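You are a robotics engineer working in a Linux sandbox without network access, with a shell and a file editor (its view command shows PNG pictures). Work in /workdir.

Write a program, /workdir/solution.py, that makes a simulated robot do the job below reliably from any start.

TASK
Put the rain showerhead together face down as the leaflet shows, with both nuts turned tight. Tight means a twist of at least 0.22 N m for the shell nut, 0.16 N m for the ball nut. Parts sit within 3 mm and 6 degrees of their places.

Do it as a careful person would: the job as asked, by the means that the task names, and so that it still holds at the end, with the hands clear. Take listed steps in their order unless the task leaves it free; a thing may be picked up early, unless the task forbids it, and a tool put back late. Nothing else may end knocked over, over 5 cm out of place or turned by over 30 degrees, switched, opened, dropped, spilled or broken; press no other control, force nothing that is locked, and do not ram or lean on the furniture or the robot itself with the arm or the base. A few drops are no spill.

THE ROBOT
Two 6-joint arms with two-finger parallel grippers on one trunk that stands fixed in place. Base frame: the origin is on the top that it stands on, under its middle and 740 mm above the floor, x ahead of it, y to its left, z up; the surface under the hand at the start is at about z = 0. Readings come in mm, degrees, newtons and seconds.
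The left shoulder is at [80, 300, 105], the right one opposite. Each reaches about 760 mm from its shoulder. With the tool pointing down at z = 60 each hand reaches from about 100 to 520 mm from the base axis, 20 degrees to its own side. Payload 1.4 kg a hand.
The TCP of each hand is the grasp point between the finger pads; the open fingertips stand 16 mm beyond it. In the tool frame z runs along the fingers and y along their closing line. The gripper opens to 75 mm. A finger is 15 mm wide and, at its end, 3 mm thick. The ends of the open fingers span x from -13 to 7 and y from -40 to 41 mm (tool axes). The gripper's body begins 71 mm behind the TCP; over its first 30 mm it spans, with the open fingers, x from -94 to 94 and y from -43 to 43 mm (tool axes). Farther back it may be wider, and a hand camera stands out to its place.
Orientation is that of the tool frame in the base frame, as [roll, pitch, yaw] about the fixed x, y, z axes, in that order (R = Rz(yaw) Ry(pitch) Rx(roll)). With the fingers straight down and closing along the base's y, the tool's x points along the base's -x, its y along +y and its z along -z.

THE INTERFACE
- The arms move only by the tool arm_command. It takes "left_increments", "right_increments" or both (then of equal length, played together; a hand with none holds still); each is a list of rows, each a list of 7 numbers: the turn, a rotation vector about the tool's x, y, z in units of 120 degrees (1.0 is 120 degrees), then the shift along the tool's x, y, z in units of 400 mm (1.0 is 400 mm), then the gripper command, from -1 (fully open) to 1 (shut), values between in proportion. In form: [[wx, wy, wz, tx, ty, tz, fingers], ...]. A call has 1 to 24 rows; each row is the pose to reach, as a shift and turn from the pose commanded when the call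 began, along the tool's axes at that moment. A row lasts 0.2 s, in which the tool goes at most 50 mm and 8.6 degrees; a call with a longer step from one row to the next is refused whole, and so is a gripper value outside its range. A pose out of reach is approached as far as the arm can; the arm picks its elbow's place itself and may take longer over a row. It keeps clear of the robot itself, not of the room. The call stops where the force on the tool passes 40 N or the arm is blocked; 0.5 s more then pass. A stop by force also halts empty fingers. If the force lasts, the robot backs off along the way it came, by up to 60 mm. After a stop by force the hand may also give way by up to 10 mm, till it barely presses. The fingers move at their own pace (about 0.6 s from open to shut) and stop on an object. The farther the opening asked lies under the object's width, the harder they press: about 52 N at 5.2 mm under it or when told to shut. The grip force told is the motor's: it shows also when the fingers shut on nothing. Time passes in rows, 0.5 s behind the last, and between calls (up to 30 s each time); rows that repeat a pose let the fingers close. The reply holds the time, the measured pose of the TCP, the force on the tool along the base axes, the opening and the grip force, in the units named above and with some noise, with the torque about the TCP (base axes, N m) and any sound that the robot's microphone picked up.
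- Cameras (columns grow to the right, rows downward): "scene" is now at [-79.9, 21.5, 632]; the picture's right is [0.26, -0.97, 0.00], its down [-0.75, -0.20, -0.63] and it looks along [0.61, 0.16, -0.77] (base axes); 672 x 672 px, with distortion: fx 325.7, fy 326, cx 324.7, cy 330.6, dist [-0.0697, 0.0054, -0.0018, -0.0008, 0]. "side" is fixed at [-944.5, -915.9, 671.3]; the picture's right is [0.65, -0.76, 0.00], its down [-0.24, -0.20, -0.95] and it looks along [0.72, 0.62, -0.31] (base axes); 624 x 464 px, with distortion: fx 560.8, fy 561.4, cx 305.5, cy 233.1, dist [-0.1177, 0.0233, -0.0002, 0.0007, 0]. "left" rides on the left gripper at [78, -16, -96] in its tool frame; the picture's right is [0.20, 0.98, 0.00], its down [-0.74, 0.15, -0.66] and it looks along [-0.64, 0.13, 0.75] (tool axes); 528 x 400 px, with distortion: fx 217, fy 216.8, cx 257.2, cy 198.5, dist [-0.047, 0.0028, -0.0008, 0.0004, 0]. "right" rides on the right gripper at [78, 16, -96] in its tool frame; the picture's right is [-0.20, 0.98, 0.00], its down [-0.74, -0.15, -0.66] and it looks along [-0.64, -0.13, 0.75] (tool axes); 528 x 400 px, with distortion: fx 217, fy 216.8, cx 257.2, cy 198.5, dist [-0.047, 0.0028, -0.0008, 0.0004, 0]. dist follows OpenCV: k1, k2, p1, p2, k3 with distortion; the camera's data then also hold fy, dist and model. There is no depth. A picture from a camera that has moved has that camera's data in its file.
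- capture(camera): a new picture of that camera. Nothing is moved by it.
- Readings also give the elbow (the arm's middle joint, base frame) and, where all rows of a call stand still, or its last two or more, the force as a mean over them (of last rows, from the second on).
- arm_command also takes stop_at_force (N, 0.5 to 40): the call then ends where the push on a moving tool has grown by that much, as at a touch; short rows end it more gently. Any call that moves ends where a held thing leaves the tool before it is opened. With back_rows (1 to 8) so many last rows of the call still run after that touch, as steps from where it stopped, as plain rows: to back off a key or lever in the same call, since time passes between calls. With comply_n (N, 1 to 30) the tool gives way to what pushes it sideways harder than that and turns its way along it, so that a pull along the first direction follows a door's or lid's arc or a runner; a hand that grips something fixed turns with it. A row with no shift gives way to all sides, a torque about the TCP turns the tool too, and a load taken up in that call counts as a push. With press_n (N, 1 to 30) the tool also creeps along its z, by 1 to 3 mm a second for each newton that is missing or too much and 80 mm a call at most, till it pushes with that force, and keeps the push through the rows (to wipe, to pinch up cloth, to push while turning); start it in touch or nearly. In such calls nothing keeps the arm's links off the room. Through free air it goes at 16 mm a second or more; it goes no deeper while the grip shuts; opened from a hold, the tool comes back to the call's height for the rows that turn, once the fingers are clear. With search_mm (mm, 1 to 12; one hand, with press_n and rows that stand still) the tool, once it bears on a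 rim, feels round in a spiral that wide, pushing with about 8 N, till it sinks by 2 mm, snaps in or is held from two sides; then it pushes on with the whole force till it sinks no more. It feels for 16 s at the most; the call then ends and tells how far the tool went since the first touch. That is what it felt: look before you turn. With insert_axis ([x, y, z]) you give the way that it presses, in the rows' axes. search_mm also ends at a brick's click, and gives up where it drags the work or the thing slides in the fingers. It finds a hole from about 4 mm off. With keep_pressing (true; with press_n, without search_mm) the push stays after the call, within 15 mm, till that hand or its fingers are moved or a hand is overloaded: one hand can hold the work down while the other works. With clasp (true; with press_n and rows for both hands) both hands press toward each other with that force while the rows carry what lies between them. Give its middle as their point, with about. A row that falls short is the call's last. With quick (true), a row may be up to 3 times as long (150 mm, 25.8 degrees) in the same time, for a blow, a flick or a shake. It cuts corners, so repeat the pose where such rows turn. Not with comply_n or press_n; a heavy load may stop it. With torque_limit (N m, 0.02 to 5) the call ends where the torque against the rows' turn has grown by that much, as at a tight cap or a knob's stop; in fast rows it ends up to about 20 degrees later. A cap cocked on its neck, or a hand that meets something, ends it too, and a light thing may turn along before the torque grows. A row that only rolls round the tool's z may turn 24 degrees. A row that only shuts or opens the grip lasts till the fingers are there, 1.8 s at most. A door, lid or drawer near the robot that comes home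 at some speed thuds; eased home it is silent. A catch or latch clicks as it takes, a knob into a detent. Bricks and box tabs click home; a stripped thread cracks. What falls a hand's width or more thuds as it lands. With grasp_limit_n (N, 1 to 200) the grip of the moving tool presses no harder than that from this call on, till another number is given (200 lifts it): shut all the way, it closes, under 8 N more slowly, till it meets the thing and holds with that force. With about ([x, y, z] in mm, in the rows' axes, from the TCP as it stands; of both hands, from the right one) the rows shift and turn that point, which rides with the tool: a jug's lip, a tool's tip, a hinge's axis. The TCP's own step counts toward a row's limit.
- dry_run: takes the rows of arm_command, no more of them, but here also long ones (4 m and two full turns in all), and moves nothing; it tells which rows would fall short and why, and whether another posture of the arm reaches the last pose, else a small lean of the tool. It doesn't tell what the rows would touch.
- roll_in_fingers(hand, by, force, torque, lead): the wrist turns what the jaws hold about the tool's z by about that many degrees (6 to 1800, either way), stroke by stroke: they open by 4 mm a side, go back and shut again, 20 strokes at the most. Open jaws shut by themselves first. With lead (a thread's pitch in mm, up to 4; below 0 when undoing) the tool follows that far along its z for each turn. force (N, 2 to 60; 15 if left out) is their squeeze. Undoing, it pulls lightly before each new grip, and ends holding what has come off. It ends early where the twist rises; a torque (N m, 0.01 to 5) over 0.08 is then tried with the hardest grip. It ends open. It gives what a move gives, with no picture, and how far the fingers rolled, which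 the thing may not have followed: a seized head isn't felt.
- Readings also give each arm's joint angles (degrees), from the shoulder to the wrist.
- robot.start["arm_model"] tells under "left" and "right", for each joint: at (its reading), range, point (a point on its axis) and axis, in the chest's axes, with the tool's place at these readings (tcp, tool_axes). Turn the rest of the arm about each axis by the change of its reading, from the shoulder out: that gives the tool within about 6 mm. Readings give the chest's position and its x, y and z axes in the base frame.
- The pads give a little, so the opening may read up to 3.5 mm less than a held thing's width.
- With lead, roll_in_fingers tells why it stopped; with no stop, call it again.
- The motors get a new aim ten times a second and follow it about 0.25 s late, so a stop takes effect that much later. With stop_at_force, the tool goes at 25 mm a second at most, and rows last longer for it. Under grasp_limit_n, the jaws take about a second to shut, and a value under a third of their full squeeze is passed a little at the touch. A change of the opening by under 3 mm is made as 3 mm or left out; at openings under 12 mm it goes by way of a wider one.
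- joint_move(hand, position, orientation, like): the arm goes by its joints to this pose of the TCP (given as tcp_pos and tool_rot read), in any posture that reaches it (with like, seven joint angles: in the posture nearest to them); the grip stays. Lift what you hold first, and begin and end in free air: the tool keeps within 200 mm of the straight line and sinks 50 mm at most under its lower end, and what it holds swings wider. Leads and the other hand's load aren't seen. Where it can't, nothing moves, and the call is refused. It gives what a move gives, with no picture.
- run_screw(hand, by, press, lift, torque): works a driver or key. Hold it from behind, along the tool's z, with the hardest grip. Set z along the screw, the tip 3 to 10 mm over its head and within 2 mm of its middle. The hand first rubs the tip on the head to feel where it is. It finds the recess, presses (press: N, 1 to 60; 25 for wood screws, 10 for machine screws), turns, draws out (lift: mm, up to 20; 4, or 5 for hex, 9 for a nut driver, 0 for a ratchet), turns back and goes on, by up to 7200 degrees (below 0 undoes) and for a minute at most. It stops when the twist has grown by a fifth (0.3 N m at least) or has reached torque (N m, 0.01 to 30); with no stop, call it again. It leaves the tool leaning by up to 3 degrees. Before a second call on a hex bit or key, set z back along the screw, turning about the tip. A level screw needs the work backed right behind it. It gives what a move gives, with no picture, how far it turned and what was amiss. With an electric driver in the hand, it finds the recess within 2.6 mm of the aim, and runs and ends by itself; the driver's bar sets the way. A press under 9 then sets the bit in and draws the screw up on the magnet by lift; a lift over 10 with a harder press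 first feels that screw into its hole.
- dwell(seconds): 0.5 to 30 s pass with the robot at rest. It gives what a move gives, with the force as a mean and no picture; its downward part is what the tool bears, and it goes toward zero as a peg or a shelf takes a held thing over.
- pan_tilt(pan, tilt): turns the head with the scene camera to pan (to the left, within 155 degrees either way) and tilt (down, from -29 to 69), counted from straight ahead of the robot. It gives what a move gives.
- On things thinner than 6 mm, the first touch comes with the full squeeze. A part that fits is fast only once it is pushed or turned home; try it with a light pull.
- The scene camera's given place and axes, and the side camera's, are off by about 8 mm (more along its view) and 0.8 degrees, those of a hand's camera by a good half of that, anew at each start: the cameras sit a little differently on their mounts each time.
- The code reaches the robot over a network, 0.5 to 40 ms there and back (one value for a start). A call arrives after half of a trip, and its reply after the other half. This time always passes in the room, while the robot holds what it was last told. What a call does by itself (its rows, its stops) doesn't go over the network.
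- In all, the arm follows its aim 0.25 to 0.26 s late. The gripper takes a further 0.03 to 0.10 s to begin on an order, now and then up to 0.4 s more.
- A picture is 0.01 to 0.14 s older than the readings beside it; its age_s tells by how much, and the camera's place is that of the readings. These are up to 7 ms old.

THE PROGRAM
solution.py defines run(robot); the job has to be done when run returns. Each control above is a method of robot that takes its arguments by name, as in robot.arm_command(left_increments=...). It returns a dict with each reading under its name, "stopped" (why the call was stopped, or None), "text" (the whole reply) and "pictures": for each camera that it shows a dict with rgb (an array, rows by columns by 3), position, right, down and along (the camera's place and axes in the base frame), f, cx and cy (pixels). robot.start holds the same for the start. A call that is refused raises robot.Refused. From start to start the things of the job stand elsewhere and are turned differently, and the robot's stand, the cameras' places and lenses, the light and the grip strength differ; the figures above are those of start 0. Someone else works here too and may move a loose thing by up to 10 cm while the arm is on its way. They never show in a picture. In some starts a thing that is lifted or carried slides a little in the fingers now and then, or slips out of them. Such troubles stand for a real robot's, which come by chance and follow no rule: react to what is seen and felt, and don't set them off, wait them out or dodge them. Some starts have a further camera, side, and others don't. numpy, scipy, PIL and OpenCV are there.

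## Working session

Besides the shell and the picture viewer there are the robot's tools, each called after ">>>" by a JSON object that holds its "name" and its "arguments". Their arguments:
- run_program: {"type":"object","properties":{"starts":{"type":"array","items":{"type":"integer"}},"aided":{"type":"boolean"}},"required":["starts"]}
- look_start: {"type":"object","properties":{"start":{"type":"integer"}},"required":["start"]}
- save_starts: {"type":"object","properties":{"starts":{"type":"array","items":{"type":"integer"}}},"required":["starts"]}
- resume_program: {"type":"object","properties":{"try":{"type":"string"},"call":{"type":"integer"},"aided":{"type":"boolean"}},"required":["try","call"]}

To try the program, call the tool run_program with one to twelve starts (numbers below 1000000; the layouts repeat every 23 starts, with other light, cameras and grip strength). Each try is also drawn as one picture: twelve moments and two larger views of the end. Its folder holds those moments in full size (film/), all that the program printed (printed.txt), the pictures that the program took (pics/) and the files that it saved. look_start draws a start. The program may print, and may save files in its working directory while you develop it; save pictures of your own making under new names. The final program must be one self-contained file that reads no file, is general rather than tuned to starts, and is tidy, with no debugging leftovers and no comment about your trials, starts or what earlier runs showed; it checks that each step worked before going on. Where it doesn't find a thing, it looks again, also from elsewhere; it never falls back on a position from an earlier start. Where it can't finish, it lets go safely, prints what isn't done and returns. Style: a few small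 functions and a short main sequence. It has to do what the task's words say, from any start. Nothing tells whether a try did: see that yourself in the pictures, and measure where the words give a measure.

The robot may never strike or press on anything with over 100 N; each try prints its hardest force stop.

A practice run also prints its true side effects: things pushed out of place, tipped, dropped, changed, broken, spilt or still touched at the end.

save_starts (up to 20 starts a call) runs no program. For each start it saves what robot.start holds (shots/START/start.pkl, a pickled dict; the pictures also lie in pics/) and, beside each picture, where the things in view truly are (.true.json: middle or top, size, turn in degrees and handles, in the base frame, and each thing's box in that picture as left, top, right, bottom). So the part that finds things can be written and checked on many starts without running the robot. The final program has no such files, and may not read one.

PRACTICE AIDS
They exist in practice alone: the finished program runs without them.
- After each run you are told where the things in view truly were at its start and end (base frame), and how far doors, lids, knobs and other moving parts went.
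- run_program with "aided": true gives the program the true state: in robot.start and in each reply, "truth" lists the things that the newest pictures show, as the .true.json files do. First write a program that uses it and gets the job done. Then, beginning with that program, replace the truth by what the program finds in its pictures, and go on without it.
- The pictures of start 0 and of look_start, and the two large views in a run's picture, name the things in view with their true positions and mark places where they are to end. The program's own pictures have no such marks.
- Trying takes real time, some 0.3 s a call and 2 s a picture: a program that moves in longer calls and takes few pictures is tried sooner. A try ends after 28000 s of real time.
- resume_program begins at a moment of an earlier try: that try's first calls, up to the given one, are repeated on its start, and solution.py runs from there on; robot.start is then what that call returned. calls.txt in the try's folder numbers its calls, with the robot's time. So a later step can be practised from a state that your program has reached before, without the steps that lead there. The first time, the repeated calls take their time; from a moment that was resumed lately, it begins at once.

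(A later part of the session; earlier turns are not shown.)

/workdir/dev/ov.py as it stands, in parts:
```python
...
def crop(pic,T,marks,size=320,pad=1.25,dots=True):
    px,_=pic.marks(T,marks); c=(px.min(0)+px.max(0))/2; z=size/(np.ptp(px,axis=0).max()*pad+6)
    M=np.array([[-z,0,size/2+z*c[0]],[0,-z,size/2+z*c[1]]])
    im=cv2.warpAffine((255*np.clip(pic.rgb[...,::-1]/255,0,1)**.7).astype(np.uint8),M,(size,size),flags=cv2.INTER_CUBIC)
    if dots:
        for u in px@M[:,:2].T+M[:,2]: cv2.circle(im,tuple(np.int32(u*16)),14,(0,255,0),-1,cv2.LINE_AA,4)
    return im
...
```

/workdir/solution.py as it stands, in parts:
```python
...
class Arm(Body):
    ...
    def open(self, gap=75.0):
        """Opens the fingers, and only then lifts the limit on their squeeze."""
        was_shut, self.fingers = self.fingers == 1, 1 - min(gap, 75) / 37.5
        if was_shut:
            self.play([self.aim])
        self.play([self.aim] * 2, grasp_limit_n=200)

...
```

>>> {"name": "run_program", "arguments": {"starts": [164,166,167,168,169,170,171,173,174,175,176]}}

```text
start 164: the program ran to its end; ended at 1397 s after 1105 calls; force stops 0; side effects: none; picture: runs/077_start164/film.png
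truly, at the start (base frame, mm): face plate middle [383.0, 180.0, 38.0], turned -92.0 degrees; nozzle pad middle [259.0, 297.0, 10.0], turned 100.0 degrees; nozzle pad middle [170.0, 25.0, 10.0], turned -38.0 degrees; nozzle pad middle [360.0, -222.0, 10.0], turned 145.0 degrees; nozzle pad middle [541.0, 176.0, 10.0], turned -175.0 degrees; nozzle pad middle [454.0, -299.0, 10.0], turned 104.0 degrees; nozzle pad middle [262.0, -225.0, 10.0], turned 87.0 degrees; jet ring middle [321.0, -64.0, 4.0], turned 130.0 degrees; spreader disc middle [369.0, 459.0, 7.0], turned -7.0 degrees; stem seal middle [151.0, -158.0, 4.0], turned 122.0 degrees; back shell middle [551.0, 643.0, 17.0], turned 61.0 degrees; flow limiter middle [536.0, -149.0, 6.0], turned 8.0 degrees; ball seat middle [235.0, -109.0, 5.0], turned -10.0 degrees; ball joint middle [611.0, 242.0, 20.0], turned -147.0 degrees; inlet strainer middle [300.0, 656.0, 8.0], turned 28.0 degrees; shell nut middle [562.0, 402.0, 5.0], turned -127.0 degrees
truly, at the end (base frame, mm): face plate middle [231.0, 13.0, 38.0], turned 49.0 degrees; nozzle pad middle [182.0, 22.0, 13.0], turned 169.0 degrees; nozzle pad middle [199.0, -24.0, 13.0], turned -132.0 degrees; nozzle pad middle [264.0, 51.0, 13.0], turned 50.0 degrees; nozzle pad middle [280.0, 3.0, 13.0], turned -12.0 degrees; nozzle pad middle [215.0, 61.0, 13.0], turned 109.0 degrees; nozzle pad middle [246.0, -34.0, 13.0], turned -72.0 degrees; jet ring middle [231.0, 13.0, 7.0], turned -41.0 degrees; spreader disc middle [231.0, 13.0, 19.0], turned 109.0 degrees; stem seal middle [231.0, 14.0, 30.0], turned -29.0 degrees; back shell middle [231.0, 13.0, 31.0], turned 152.0 degrees; ball seat middle [231.0, 13.0, 81.0], turned -131.0 degrees; ball joint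 middle [231.0, 13.0, 101.0], turned 43.0 degrees; inlet strainer middle [231.0, 13.0, 121.0], turned -98.0 degrees; shell nut middle [231.0, 13.0, 54.0], turned -21.0 degrees; ball nut middle [231.0, 13.0, 83.0], turned 40.0 degrees
jet ring: the right arm stopped: out of reach

start 166: the program ran to its end; ended at 1382 s after 1092 calls; force stops 0; side effects: none; picture: runs/077_start166/film.png
truly, at the start (base frame, mm): face plate middle [339.0, 66.0, 38.0], turned 174.0 degrees; nozzle pad middle [489.0, 117.0, 10.0], turned -169.0 degrees; nozzle pad middle [308.0, -93.0, 10.0], turned 104.0 degrees; nozzle pad middle [516.0, -262.0, 10.0], turned 154.0 degrees; nozzle pad middle [489.0, 312.0, 10.0], turned 132.0 degrees; nozzle pad middle [448.0, -151.0, 10.0], turned -139.0 degrees; nozzle pad middle [328.0, -189.0, 10.0], turned 113.0 degrees; jet ring middle [144.0, 25.0, 4.0], turned -153.0 degrees; spreader disc middle [326.0, 288.0, 7.0], turned 5.0 degrees; stem seal middle [461.0, -52.0, 4.0], turned 166.0 degrees; back shell middle [262.0, 530.0, 17.0], turned -84.0 degrees; flow limiter middle [210.0, -152.0, 6.0], turned -37.0 degrees; ball seat middle [117.0, -128.0, 5.0], turned -9.0 degrees; ball joint middle [454.0, 199.0, 20.0], turned 158.0 degrees; inlet strainer middle [249.0, 657.0, 8.0], turned 82.0 degrees; shell nut middle [209.0, 228.0, 5.0], turned -73.0 degrees
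truly, at the end (base frame, mm): face plate middle [228.0, 15.0, 38.0], turned -37.0 degrees; nozzle pad middle [221.0, -35.0, 13.0], turned -96.0 degrees; nozzle pad middle [182.0, -4.0, 13.0], turned -157.0 degrees; nozzle pad middle [273.0, 34.0, 13.0], turned 23.0 degrees; nozzle pad middle [189.0, 45.0, 13.0], turned 143.0 degrees; nozzle pad middle [234.0, 63.0, 13.0], turned 83.0 degrees; nozzle pad middle [267.0, -16.0, 13.0], turned -38.0 degrees; jet ring middle [227.0, 15.0, 7.0], turned -11.0 degrees; spreader disc middle [228.0, 14.0, 19.0], turned 142.0 degrees; stem seal middle [228.0, 15.0, 30.0], turned 8.0 degrees; back shell middle [228.0, 14.0, 31.0], turned -25.0 degrees; flow limiter middle [228.0, 15.0, 74.0], turned -140.0 degrees; ball seat middle [228.0, 15.0, 81.0], turned -108.0 degrees; ball joint middle [228.0, 15.0, 101.0], turned 6.0 degrees; inlet strainer middle [229.0, 15.0, 121.0], turned -60.0 degrees; shell nut middle [228.0, 15.0, 54.0], turned 22.0 degrees

start 167: the program ran to its end; ended at 1380 s after 1079 calls; force stops 0; side effects: none; picture: runs/077_start167/film.png
truly, at the start (base frame, mm): face plate middle [488.0, 188.0, 38.0], turned -99.0 degrees; nozzle pad middle [327.0, 4.0, 10.0], turned -144.0 degrees; nozzle pad middle [216.0, -334.0, 10.0], turned 85.0 degrees; nozzle pad middle [402.0, -297.0, 10.0], turned 170.0 degrees; nozzle pad middle [446.0, -128.0, 10.0], turned 64.0 degrees; nozzle pad middle [317.0, 157.0, 10.0], turned -137.0 degrees; nozzle pad middle [551.0, 44.0, 10.0], turned 4.0 degrees; jet ring middle [199.0, 54.0, 4.0], turned 114.0 degrees; spreader disc middle [304.0, 400.0, 7.0], turned 87.0 degrees; stem seal middle [228.0, -230.0, 4.0], turned -77.0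 degrees; back shell middle [589.0, 484.0, 17.0], turned 158.0 degrees; flow limiter middle [287.0, -83.0, 6.0], turned -168.0 degrees; ball seat middle [275.0, -158.0, 5.0], turned -74.0 degrees; ball joint middle [323.0, 250.0, 20.0], turned -70.0 degrees; inlet strainer middle [151.0, 593.0, 8.0], turned -164.0 degrees; shell nut middle [197.0, 220.0, 5.0], turned 1.0 degrees
truly, at the end (base frame, mm): face plate middle [234.0, 23.0, 38.0], turned 28.0 degrees; nozzle pad middle [236.0, 73.0, 13.0], turned 89.0 degrees; nozzle pad middle [277.0, -3.0, 13.0], turned -32.0 degrees; nozzle pad middle [192.0, 49.0, 13.0], turned 148.0 degrees; nozzle pad middle [233.0, -26.0, 13.0], turned -92.0 degrees; nozzle pad middle [278.0, 46.0, 13.0], turned 30.0 degrees; nozzle pad middle [192.0, 0.0, 13.0], turned -152.0 degrees; jet ring middle [234.0, 23.0, 7.0], turned -83.0 degrees; spreader disc middle [235.0, 22.0, 19.0], turned 149.0 degrees; stem seal middle [235.0, 23.0, 30.0], turned 153.0 degrees; back shell middle [234.0, 23.0, 31.0], turned -120.0 degrees; flow limiter middle [235.0, 23.0, 74.0], turned 125.0 degrees; ball seat middle [235.0, 23.0, 81.0], turned -154.0 degrees; ball joint middle [235.0, 24.0, 101.0], turned 132.0 degrees; inlet strainer middle [235.0, 24.0, 121.0], turned 49.0 degrees; shell nut middle [234.0, 23.0, 54.0], turned 120.0 degrees
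jet ring: the flow limiter is not where it was
shell nut: the left arm stopped: stopped in row 12 (left hand): the held thing left the tool; the commanded pose is now the measured one

start 168: the program ran to its end; ended at 1409 s after 1134 calls; force stops 0; side effects: none; picture: runs/077_start168/film.png
truly, at the start (base frame, mm): face plate middle [306.0, 202.0, 38.0], turned 13.0 degrees; nozzle pad middle [267.0, -21.0, 10.0], turned 60.0 degrees; nozzle pad middle [333.0, -146.0, 10.0], turned -110.0 degrees; nozzle pad middle [93.0, -87.0, 10.0], turned -161.0 degrees; nozzle pad middle [452.0, -18.0, 10.0], turned -140.0 degrees; nozzle pad middle [200.0, 39.0, 10.0], turned -39.0 degrees; nozzle pad middle [254.0, -113.0, 10.0], turned -53.0 degrees; jet ring middle [399.0, 60.0, 4.0], turned -100.0 degrees; spreader disc middle [348.0, 483.0, 7.0], turned 145.0 degrees; stem seal middle [581.0, 211.0, 4.0], turned -73.0 degrees; back shell middle [707.0, 427.0, 17.0], turned -143.0 degrees; flow limiter middle [159.0, -49.0, 6.0], turned -67.0 degrees; ball seat middle [106.0, -199.0, 5.0], turned 144.0 degrees; ball joint middle [464.0, 188.0, 20.0], turned -51.0 degrees; inlet strainer middle [526.0, 413.0, 8.0], turned -148.0 degrees; shell nut middle [490.0, 281.0, 5.0], turned 83.0 degrees
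truly, at the end (base frame, mm): face plate middle [239.0, 8.0, 38.0], turned 157.0 degrees; nozzle pad middle [245.0, -40.0, 13.0], turned -83.0 degrees; nozzle pad middle [233.0, 58.0, 13.0], turned 96.0 degrees; nozzle pad middle [278.0, 39.0, 13.0], turned 37.0 degrees; nozzle pad middle [284.0, -11.0, 13.0], turned -24.0 degrees; nozzle pad middle [199.0, -21.0, 13.0], turned -143.0 degrees; nozzle pad middle [193.0, 28.0, 13.0], turned 157.0 degrees; jet ring middle [238.0, 8.0, 7.0], turned 58.0 degrees; spreader disc middle [238.0, 8.0, 19.0], turned -143.0 degrees; stem seal middle [239.0, 8.0, 30.0], turned 73.0 degrees; back shell middle [239.0, 7.0, 31.0], turned -23.0 degrees; flow limiter middle [238.0, 9.0, 74.0], turned -151.0 degrees; ball seat middle [238.0, 9.0, 81.0], turned 73.0 degrees; ball joint middle [238.0, 9.0, 101.0], turned 153.0 degrees; inlet strainer middle [238.0, 9.0, 121.0], turned 141.0 degrees; shell nut middle [239.0, 8.0, 54.0], turned -166.0 degrees

start 169: the program ran to its end; ended at 1494 s after 1158 calls; force stops 0; side effects: none; picture: runs/077_start169/film.png
truly, at the start (base frame, mm): face plate middle [370.0, 185.0, 38.0], turned -96.0 degrees; nozzle pad middle [248.0, -21.0, 10.0], turned 93.0 degrees; nozzle pad middle [241.0, 261.0, 10.0], turned -156.0 degrees; nozzle pad middle [426.0, -158.0, 10.0], turned -75.0 degrees; nozzle pad middle [155.0, 145.0, 10.0], turned 177.0 degrees; nozzle pad middle [361.0, -59.0, 10.0], turned -141.0 degrees; nozzle pad middle [360.0, 35.0, 10.0], turned 147.0 degrees; jet ring middle [502.0, 316.0, 4.0], turned 112.0 degrees; spreader disc middle [189.0, 438.0, 7.0], turned -177.0 degrees; stem seal middle [483.0, -26.0, 4.0], turned 132.0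 degrees; back shell middle [420.0, 508.0, 17.0], turned -12.0 degrees; flow limiter middle [457.0, 71.0, 6.0], turned -36.0 degrees; ball seat middle [170.0, 56.0, 5.0], turned 117.0 degrees; ball joint middle [343.0, 379.0, 20.0], turned 114.0 degrees; inlet strainer middle [306.0, 340.0, 8.0], turned 82.0 degrees; shell nut middle [503.0, 167.0, 5.0], turned 110.0 degrees
truly, at the end (base frame, mm): face plate middle [232.0, 8.0, 38.0], turned 55.0 degrees; nozzle pad middle [203.0, -32.0, 13.0], turned -125.0 degrees; nozzle pad middle [183.0, 12.0, 13.0], turned 175.0 degrees; nozzle pad middle [211.0, 53.0, 13.0], turned 115.0 degrees; nozzle pad middle [281.0, 2.0, 13.0], turned -5.0 degrees; nozzle pad middle [261.0, 48.0, 13.0], turned 55.0 degrees; nozzle pad middle [252.0, -38.0, 13.0], turned -64.0 degrees; jet ring middle [232.0, 7.0, 7.0], turned -121.0 degrees; spreader disc middle [231.0, 7.0, 19.0], turned -127.0 degrees; stem seal middle [231.0, 8.0, 30.0], turned -12.0 degrees; back shell middle [232.0, 8.0, 31.0], turned 85.0 degrees; flow limiter middle [232.0, 8.0, 74.0], turned -172.0 degrees; ball seat middle [232.0, 8.0, 81.0], turned -6.0 degrees; ball joint middle [232.0, 8.0, 101.0], turned -76.0 degrees; inlet strainer middle [233.0, 8.0, 121.0], turned -3.0 degrees; shell nut middle [232.0, 8.0, 54.0], turned -108.0 degrees
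ball nut: the left arm stopped: stopped in row 4 (left hand): the held thing left the tool; the commanded pose is now the measured one

start 170: the program ran to its end; ended at 1325 s after 1049 calls; force stops 0; side effects: none; picture: runs/077_start170/film.png
truly, at the start (base frame, mm): face plate middle [316.0, 131.0, 38.0], turned 82.0 degrees; nozzle pad middle [520.0, -157.0, 10.0], turned -108.0 degrees; nozzle pad middle [289.0, 315.0, 10.0], turned 136.0 degrees; nozzle pad middle [331.0, -51.0, 10.0], turned -105.0 degrees; nozzle pad middle [489.0, 78.0, 10.0], turned 94.0 degrees; nozzle pad middle [340.0, -165.0, 10.0], turned -17.0 degrees; nozzle pad middle [359.0, -262.0, 10.0], turned 93.0 degrees; jet ring middle [112.0, -66.0, 4.0], turned -8.0 degrees; spreader disc middle [325.0, 480.0, 7.0], turned 21.0 degrees; stem seal middle [212.0, -20.0, 4.0], turned 73.0 degrees; back shell middle [594.0, 569.0, 17.0], turned 177.0 degrees; flow limiter middle [212.0, -226.0, 6.0], turned 104.0 degrees; ball seat middle [389.0, 9.0, 5.0], turned 137.0 degrees; ball joint middle [539.0, 143.0, 20.0], turned 138.0 degrees; inlet strainer middle [432.0, 140.0, 8.0], turned 37.0 degrees; shell nut middle [447.0, 243.0, 5.0], turned -87.0 degrees
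truly, at the end (base frame, mm): face plate middle [231.0, 22.0, 38.0], turned -129.0 degrees; nozzle pad middle [212.0, 67.0, 13.0], turned 112.0 degrees; nozzle pad middle [280.0, 14.0, 13.0], turned -10.0 degrees; nozzle pad middle [200.0, -17.0, 13.0], turned -128.0 degrees; nozzle pad middle [181.0, 30.0, 13.0], turned 171.0 degrees; nozzle pad middle [249.0, -25.0, 13.0], turned -69.0 degrees; jet ring middle [231.0, 22.0, 7.0], turned 148.0 degrees; spreader disc middle [231.0, 21.0, 19.0], turned 112.0 degrees; stem seal middle [231.0, 22.0, 30.0], turned -119.0 degrees; back shell middle [230.0, 22.0, 31.0], turned -91.0 degrees; flow limiter middle [231.0, 21.0, 74.0], turned 48.0 degrees; ball seat middle [231.0, 21.0, 81.0], turned 16.0 degrees; ball joint middle [231.0, 22.0, 101.0], turned -25.0 degrees; inlet strainer middle [231.0, 22.0, 121.0], turned 9.0 degrees; shell nut middle [231.0, 22.0, 54.0], turned 40.0 degrees; ball nut middle [231.0, 22.0, 83.0], turned 131.0 degrees

start 171: the program ran to its end; ended at 1312 s after 1045 calls; force stops 0; side effects: none; picture: runs/077_start171/film.png
truly, at the start (base frame, mm): face plate middle [270.0, 83.0, 38.0], turned -101.0 degrees; nozzle pad middle [469.0, -135.0, 10.0], turned -162.0 degrees; nozzle pad middle [210.0, -76.0, 10.0], turned -56.0 degrees; nozzle pad middle [376.0, -112.0, 10.0], turned 17.0 degrees; nozzle pad middle [441.0, -311.0, 10.0], turned 65.0 degrees; nozzle pad middle [585.0, -163.0, 10.0], turned -4.0 degrees; nozzle pad middle [491.0, -227.0, 10.0], turned 80.0 degrees; jet ring middle [275.0, -257.0, 4.0], turned 105.0 degrees; spreader disc middle [228.0, 372.0, 7.0], turned 129.0 degrees; stem seal middle [559.0, 181.0, 4.0], turned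 60.0 degrees; back shell middle [640.0, 456.0, 17.0], turned 91.0 degrees; flow limiter middle [576.0, -306.0, 6.0], turned -93.0 degrees; ball seat middle [567.0, 59.0, 5.0], turned -47.0 degrees; ball joint middle [464.0, 18.0, 20.0], turned 110.0 degrees; inlet strainer middle [391.0, 97.0, 8.0], turned 125.0 degrees; shell nut middle [473.0, 158.0, 5.0], turned 24.0 degrees
truly, at the end (base frame, mm): face plate middle [229.0, 3.0, 38.0], turned 51.0 degrees; nozzle pad middle [261.0, 42.0, 13.0], turned 51.0 degrees; nozzle pad middle [181.0, 12.0, 13.0], turned 171.0 degrees; nozzle pad middle [198.0, -34.0, 13.0], turned -129.0 degrees; nozzle pad middle [246.0, -42.0, 13.0], turned -69.0 degrees; nozzle pad middle [212.0, 50.0, 13.0], turned 111.0 degrees; nozzle pad middle [278.0, -5.0, 13.0], turned -9.0 degrees; jet ring middle [229.0, 3.0, 7.0], turned -25.0 degrees; spreader disc middle [229.0, 3.0, 19.0], turned 169.0 degrees; back shell middle [229.0, 4.0, 31.0], turned -177.0 degrees; flow limiter middle [230.0, 3.0, 74.0], turned -156.0 degrees; ball seat middle [230.0, 3.0, 81.0], turned 150.0 degrees; ball joint middle [230.0, 3.0, 101.0], turned -36.0 degrees; inlet strainer middle [230.0, 3.0, 121.0], turned 97.0 degrees; shell nut middle [229.0, 3.0, 54.0], turned 147.0 degrees; ball nut middle [229.0, 3.0, 83.0], turned -79.0 degrees

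start 173: the program ran to its end; ended at 1224 s after 943 calls; force stops 0; side effects: none; picture: runs/077_start173/film.png
truly, at the start (base frame, mm): face plate middle [191.0, 31.0, 38.0], turned 91.0 degrees; nozzle pad middle [259.0, -164.0, 10.0], turned -128.0 degrees; nozzle pad middle [432.0, -319.0, 10.0], turned 112.0 degrees; nozzle pad middle [410.0, 121.0, 10.0], turned 48.0 degrees; nozzle pad middle [264.0, 221.0, 10.0], turned -16.0 degrees; nozzle pad middle [483.0, -136.0, 10.0], turned 69.0 degrees; nozzle pad middle [449.0, -12.0, 10.0], turned 151.0 degrees; jet ring middle [501.0, 297.0, 4.0], turned -59.0 degrees; spreader disc middle [344.0, 409.0, 7.0], turned 101.0 degrees; stem seal middle [520.0, 60.0, 4.0], turned -93.0 degrees; back shell middle [549.0, 572.0, 17.0], turned 1.0 degrees; flow limiter middle [521.0, -30.0, 6.0], turned 154.0 degrees; ball seat middle [124.0, -195.0, 5.0], turned 72.0 degrees; ball joint middle [512.0, 184.0, 20.0], turned 57.0 degrees; inlet strainer middle [398.0, 665.0, 8.0], turned 43.0 degrees; shell nut middle [479.0, 406.0, 5.0], turned 109.0 degrees
truly, at the end (base frame, mm): face plate middle [228.0, 20.0, 38.0], turned -78.0 degrees; nozzle pad middle [219.0, 69.0, 13.0], turned 102.0 degrees; nozzle pad middle [182.0, 35.0, 13.0], turned 163.0 degrees; nozzle pad middle [240.0, -29.0, 13.0], turned -77.0 degrees; nozzle pad middle [265.0, 53.0, 13.0], turned 43.0 degrees; nozzle pad middle [276.0, 4.0, 13.0], turned -18.0 degrees; jet ring middle [229.0, 19.0, 7.0], turned 65.0 degrees; spreader disc middle [229.0, 20.0, 19.0], turned -138.0 degrees; stem seal middle [229.0, 20.0, 30.0], turned 70.0 degrees; back shell middle [228.0, 20.0, 31.0], turned 102.0 degrees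; flow limiter middle [228.0, 19.0, 74.0], turned 75.0 degrees; ball joint middle [229.0, 20.0, 101.0], turned -87.0 degrees; inlet strainer middle [229.0, 20.0, 121.0], turned -68.0 degrees; shell nut middle [228.0, 20.0, 54.0], turned -155.0 degrees; ball nut middle [228.0, 20.0, 83.0], turned -50.0 degrees

start 174: the program ran to its end; ended at 1458 s after 1125 calls; force stops 0; side effects: none; picture: runs/077_start174/film.png
truly, at the start (base frame, mm): face plate middle [418.0, 245.0, 38.0], turned -14.0 degrees; nozzle pad middle [269.0, 127.0, 10.0], turned 145.0 degrees; nozzle pad middle [332.0, -129.0, 10.0], turned 88.0 degrees; nozzle pad middle [211.0, -151.0, 10.0], turned -127.0 degrees; nozzle pad middle [562.0, 162.0, 10.0], turned 153.0 degrees; nozzle pad middle [393.0, -59.0, 10.0], turned -95.0 degrees; nozzle pad middle [522.0, -162.0, 10.0], turned 8.0 degrees; jet ring middle [492.0, -71.0, 4.0], turned 59.0 degrees; spreader disc middle [204.0, 500.0, 7.0], turned 125.0 degrees; stem seal middle [201.0, 232.0, 4.0], turned 120.0 degrees; back shell middle [553.0, 727.0, 17.0], turned 141.0 degrees; flow limiter middle [373.0, -234.0, 6.0], turned -136.0 degrees; ball seat middle [120.0, 149.0, 5.0], turned -25.0 degrees; ball joint middle [408.0, 361.0, 20.0], turned 119.0 degrees; inlet strainer middle [548.0, 304.0, 8.0], turned -42.0 degrees; shell nut middle [227.0, 347.0, 5.0], turned 40.0 degrees
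truly, at the end (base frame, mm): face plate middle [228.0, 9.0, 38.0], turned 128.0 degrees; nozzle pad middle [258.0, -30.0, 13.0], turned -51.0 degrees; nozzle pad middle [278.0, 17.0, 13.0], turned 7.0 degrees; nozzle pad middle [246.0, 56.0, 13.0], turned 68.0 degrees; nozzle pad middle [179.0, 2.0, 13.0], turned -173.0 degrees; nozzle pad middle [198.0, 49.0, 13.0], turned 127.0 degrees; nozzle pad middle [210.0, -36.0, 13.0], turned -112.0 degrees; jet ring middle [228.0, 9.0, 7.0], turned -72.0 degrees; spreader disc middle [228.0, 9.0, 19.0], turned -172.0 degrees; stem seal middle [229.0, 9.0, 30.0], turned -94.0 degrees; back shell middle [228.0, 9.0, 31.0], turned -133.0 degrees; flow limiter middle [229.0, 10.0, 74.0], turned 156.0 degrees; ball seat middle [229.0, 9.0, 81.0], turned -152.0 degrees; ball joint middle [229.0, 9.0, 101.0], turned -52.0 degrees; inlet strainer middle [229.0, 9.0, 121.0], turned -97.0 degrees; shell nut middle [228.0, 9.0, 54.0], turned 121.0 degrees
back shell: the left arm stopped: stopped in row 13 (left hand): the held thing left the tool; the commanded pose is now the measured one
ball nut: the left arm stopped: stopped in row 4 (left hand): the held thing left the tool; the commanded pose is now the measured one

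start 175: the program ran to its end; ended at 1440 s after 1188 calls; force stops 0; side effects: none; picture: runs/077_start175/film.png
truly, at the start (base frame, mm): face plate middle [436.0, 119.0, 38.0], turned -148.0 degrees; nozzle pad middle [332.0, 339.0, 10.0], turned -37.0 degrees; nozzle pad middle [363.0, 236.0, 10.0], turned 61.0 degrees; nozzle pad middle [378.0, -266.0, 10.0], turned 106.0 degrees; nozzle pad middle [325.0, -156.0, 10.0], turned 152.0 degrees; nozzle pad middle [299.0, -35.0, 10.0], turned 110.0 degrees; nozzle pad middle [155.0, -119.0, 10.0], turned 18.0 degrees; jet ring middle [196.0, -11.0, 4.0], turned -116.0 degrees; spreader disc middle [442.0, 438.0, 7.0], turned 11.0 degrees; stem seal middle [116.0, 85.0, 4.0], turned 62.0 degrees; back shell middle [822.0, 379.0, 17.0], turned 140.0 degrees; flow limiter middle [431.0, -35.0, 6.0], turned 148.0 degrees; ball seat middle [72.0, -60.0, 5.0], turned -12.0 degrees; ball joint middle [629.0, 438.0, 20.0], turned -111.0 degrees; inlet strainer middle [674.0, 508.0, 8.0], turned -144.0 degrees; shell nut middle [556.0, 222.0, 5.0], turned 67.0 degrees
truly, at the end (base frame, mm): face plate middle [226.0, 7.0, 38.0], turned -7.0 degrees; nozzle pad middle [207.0, 52.0, 13.0], turned 113.0 degrees; nozzle pad middle [197.0, -33.0, 13.0], turned -127.0 degrees; nozzle pad middle [256.0, 47.0, 13.0], turned 52.0 degrees; nozzle pad middle [276.0, 2.0, 13.0], turned -6.0 degrees; nozzle pad middle [245.0, -39.0, 13.0], turned -68.0 degrees; nozzle pad middle [178.0, 13.0, 13.0], turned 173.0 degrees; jet ring middle [227.0, 8.0, 7.0], turned 62.0 degrees; spreader disc middle [226.0, 7.0, 19.0], turned 114.0 degrees; stem seal middle [226.0, 7.0, 30.0], turned -109.0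 degrees; back shell middle [226.0, 7.0, 31.0], turned -106.0 degrees; ball seat middle [226.0, 7.0, 81.0], turned -137.0 degrees; ball joint middle [226.0, 7.0, 101.0], turned 55.0 degrees; inlet strainer middle [226.0, 7.0, 121.0], turned 150.0 degrees; shell nut middle [226.0, 7.0, 54.0], turned 172.0 degrees; ball nut middle [226.0, 7.0, 83.0], turned -11.0 degrees
jet ring: the left arm stopped: out of reach

start 176: the program ran to its end; ended at 1276 s after 1030 calls; force stops 0; side effects: none; picture: runs/077_start176/film.png
truly, at the start (base frame, mm): face plate middle [327.0, 81.0, 38.0], turned -2.0 degrees; nozzle pad middle [433.0, 256.0, 10.0], turned -163.0 degrees; nozzle pad middle [312.0, -149.0, 10.0], turned 77.0 degrees; nozzle pad middle [274.0, -61.0, 10.0], turned -16.0 degrees; nozzle pad middle [88.0, 95.0, 10.0], turned 70.0 degrees; nozzle pad middle [127.0, -186.0, 10.0], turned -97.0 degrees; nozzle pad middle [464.0, -261.0, 10.0], turned 22.0 degrees; jet ring middle [543.0, 179.0, 4.0], turned 107.0 degrees; spreader disc middle [252.0, 379.0, 7.0], turned -49.0 degrees; stem seal middle [566.0, -182.0, 4.0], turned 99.0 degrees; back shell middle [528.0, 552.0, 17.0], turned 41.0 degrees; flow limiter middle [470.0, 33.0, 6.0], turned -48.0 degrees; ball seat middle [488.0, -60.0, 5.0], turned -54.0 degrees; ball joint middle [609.0, 273.0, 20.0], turned 122.0 degrees; inlet strainer middle [393.0, 378.0, 8.0], turned 55.0 degrees; shell nut middle [591.0, 353.0, 5.0], turned 39.0 degrees
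truly, at the end (base frame, mm): face plate middle [236.0, 11.0, 38.0], turned 162.0 degrees; nozzle pad middle [273.0, 44.0, 13.0], turned 42.0 degrees; nozzle pad middle [246.0, -36.0, 13.0], turned -78.0 degrees; nozzle pad middle [199.0, -22.0, 13.0], turned -137.0 degrees; nozzle pad middle [283.0, -5.0, 13.0], turned -18.0 degrees; nozzle pad middle [189.0, 27.0, 13.0], turned 163.0 degrees; nozzle pad middle [225.0, 59.0, 13.0], turned 103.0 degrees; jet ring middle [235.0, 12.0, 7.0], turned -109.0 degrees; spreader disc middle [235.0, 11.0, 19.0], turned 42.0 degrees; back shell middle [236.0, 11.0, 31.0], turned 141.0 degrees; flow limiter middle [235.0, 11.0, 74.0], turned -177.0 degrees; ball seat middle [235.0, 11.0, 81.0], turned -125.0 degrees; ball joint middle [235.0, 11.0, 101.0], turned -31.0 degrees; inlet strainer middle [235.0, 11.0, 121.0], turned -13.0 degrees; shell nut middle [236.0, 11.0, 54.0], turned 151.0 degrees; ball nut middle [236.0, 11.0, 83.0], turned 130.0 degrees
stem seal: the stem seal is not where it was
```

```bash
cd /workdir; cp solution.py bak/solution_077.py; python - <<'E'
from PIL import Image, ImageDraw
import glob,os
o=Image.new("RGB",(1560,840))
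for i,s in enumerate([164,166,167,168,169,170,171,173,174,175,176]):
    fs=sorted(glob.glob(f"runs/077_start{s}/pics/*.png"),key=lambda f:int(os.path.basename(f).split("_")[0]))
    f=fs[-1]
    m=Image.open(f).convert("RGB").crop((0,0,280,200) if 'left' in f else (248,0,528,200)).rotate(180).resize((390,280),Image.LANCZOS)
    ImageDraw.Draw(m).text((4,4),f"{s} {os.path.basename(f)}",fill="yellow"); o.paste(m,((i%4)*390,(i//4)*280))
o.save("/tmp/ends077.png")
E
cat $(ls runs/077_start170/pics/*_left.json | head -1) | cut -c1-500
```

```text
{"position": [318.9, 279.9, 210.9], "right": [-0.2069, 0.9782, -0.0129], "down": [0.7419, 0.1655, 0.6497], "along": [0.6378, 0.1249, -0.76], "f": 217.0, "cx": 257.2, "cy": 198.5, "fy": 216.8, "dist": [-0.047, 0.0028, -0.0008, 0.0004, 0], "model": "radial", "age_s": 0.054}
```

View /tmp/ends077.png

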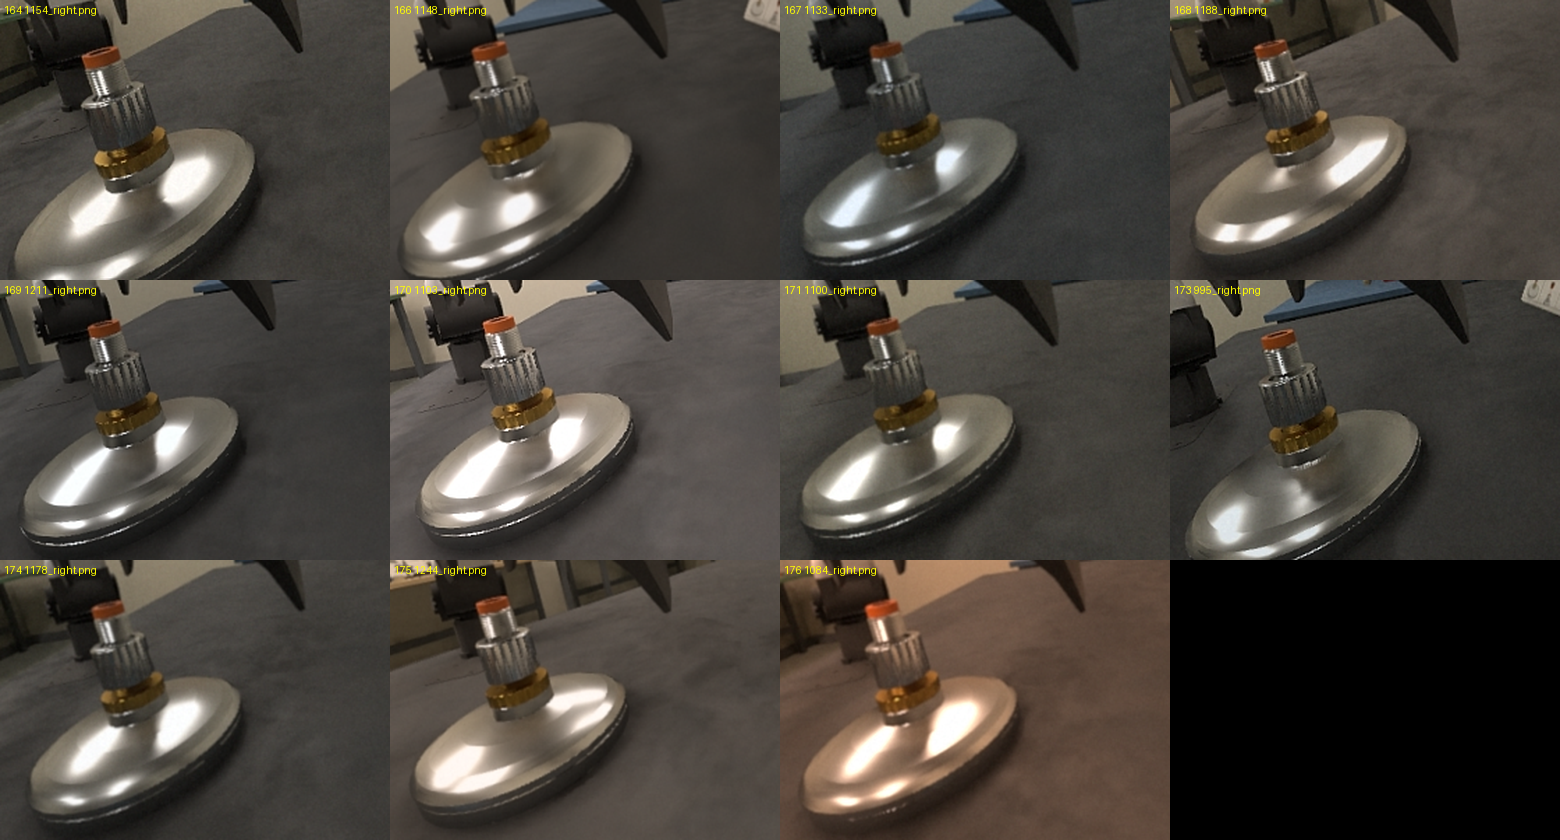

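```bash
cd /workdir; python - <<'E'
from PIL import Image, ImageDraw
import glob,os,cv2,numpy as np
def blob(f,kind):
    h,s,v=np.moveaxis(cv2.cvtColor(cv2.imread(f),cv2.COLOR_BGR2HSV).astype(int),2,0)
    m=((h<5)|(h>174))&(s>150)&(v>50) if kind=='red' else (h>45)&(h<85)&(s>110)&(v>35)
    n,_,st,c=cv2.connectedComponentsWithStats(m.astype(np.uint8)[:230])
    if n<2: return 0,(0,0)
    k=1+st[1:,4].argmax(); return st[k,4],c[k]
o=Image.new("RGB",(1560,780)); i=0
for s,kind in [(170,'red'),(173,'red'),(171,'red'),(176,'red'),(164,'green'),(175,'green'),(173,'green')]:
    fs=sorted(glob.glob(f"runs/077_start{s}/pics/*t.png"),key=lambda f:int(os.path.basename(f).split("_")[0]))
    fs=[f for f in fs if 400<int(os.path.basename(f).split("_")[0])<(760 if kind=='red' else 1200)]
    hits=[(f,c) for f in fs for a,c in [blob(f,kind)] if a>(330 if kind=='red' else 120)]
    for f,(x,y) in ([hits[-1],hits[-3]] if kind=='red' else [hits[-3]]):
        x=int(np.clip(x,130,398)); y=int(np.clip(y-15,87,313))
        m=Image.open(f).convert("RGB").crop((x-130,y-87,x+130,y+87)).rotate(180).resize((390,260),Image.LANCZOS)
        ImageDraw.Draw(m).text((4,4),f"{s} {os.path.basename(f)}",fill="yellow"); o.paste(m,((i%4)*390,(i//4)*260)); i+=1
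o.save("/tmp/inner077.png")
E
cmp solution.py runs/077_start176/solution.py && echo same; grep -n -i "#.*\(start [0-9]\|trial\|earlier\|debug\|todo\)" solution.py | head
```

```text
same
```

View /tmp/inner077.png

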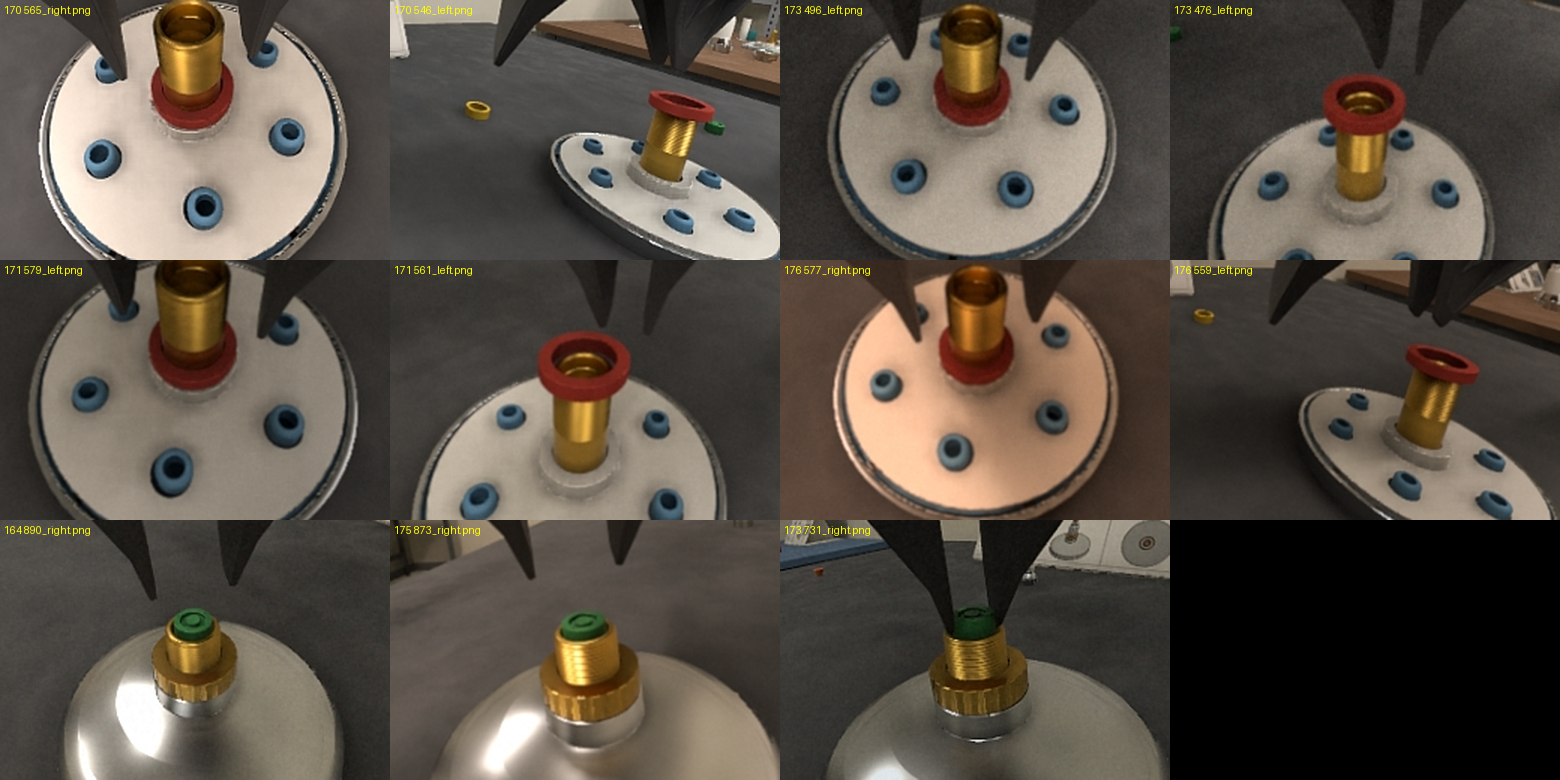

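```bash
cd /workdir; python - <<'E'
from PIL import Image, ImageDraw
import glob,os
fs=sorted(glob.glob("runs/077_start173/pics/*t.png"),key=lambda f:int(os.path.basename(f).split("_")[0]))
fs=[f for f in fs if 772<int(os.path.basename(f).split("_")[0])<812][:12]
o=Image.new("RGB",(1584,600))
for i,f in enumerate(fs):
    m=Image.open(f).convert("RGB").crop((0,0,528,266)).rotate(180).resize((396,200),Image.LANCZOS)
    ImageDraw.Draw(m).text((4,4),os.path.basename(f),fill="yellow"); o.paste(m,((i%4)*396,(i//4)*200))
o.save("/tmp/seat173.png")
E
```

```text
(no output)
```

View /tmp/seat173.png

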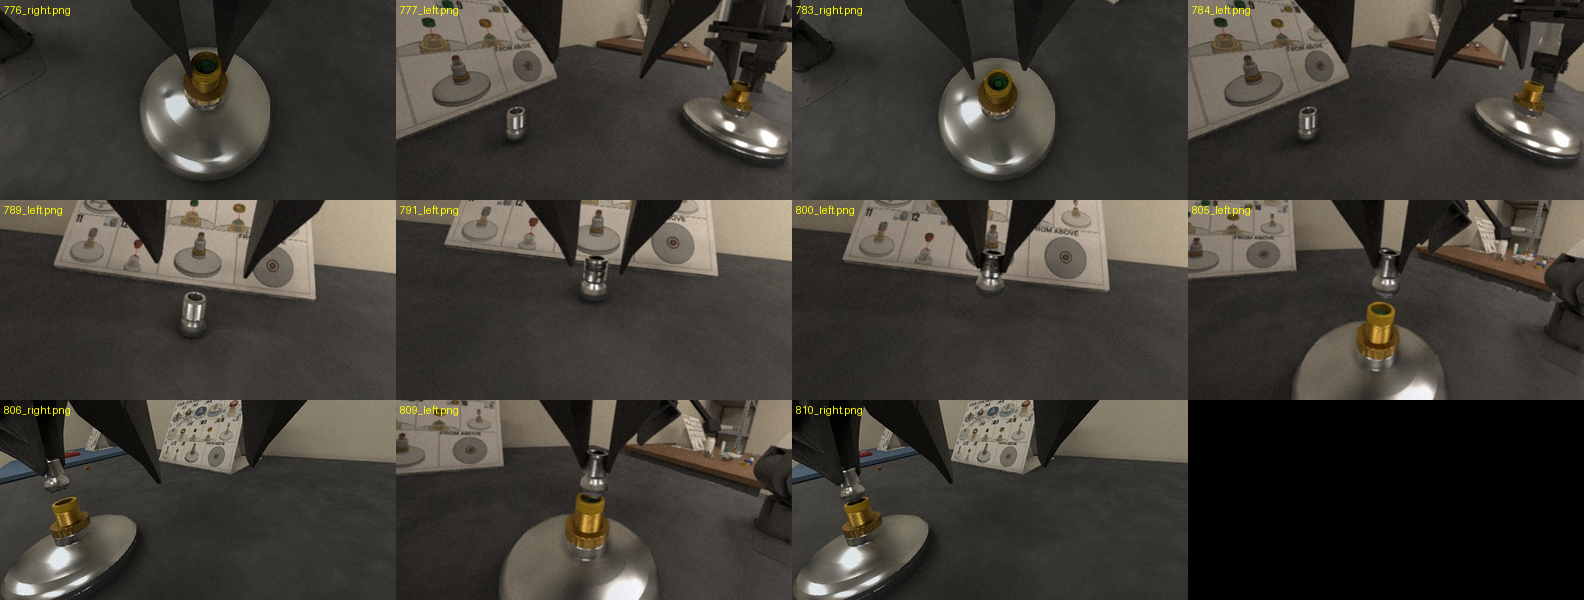

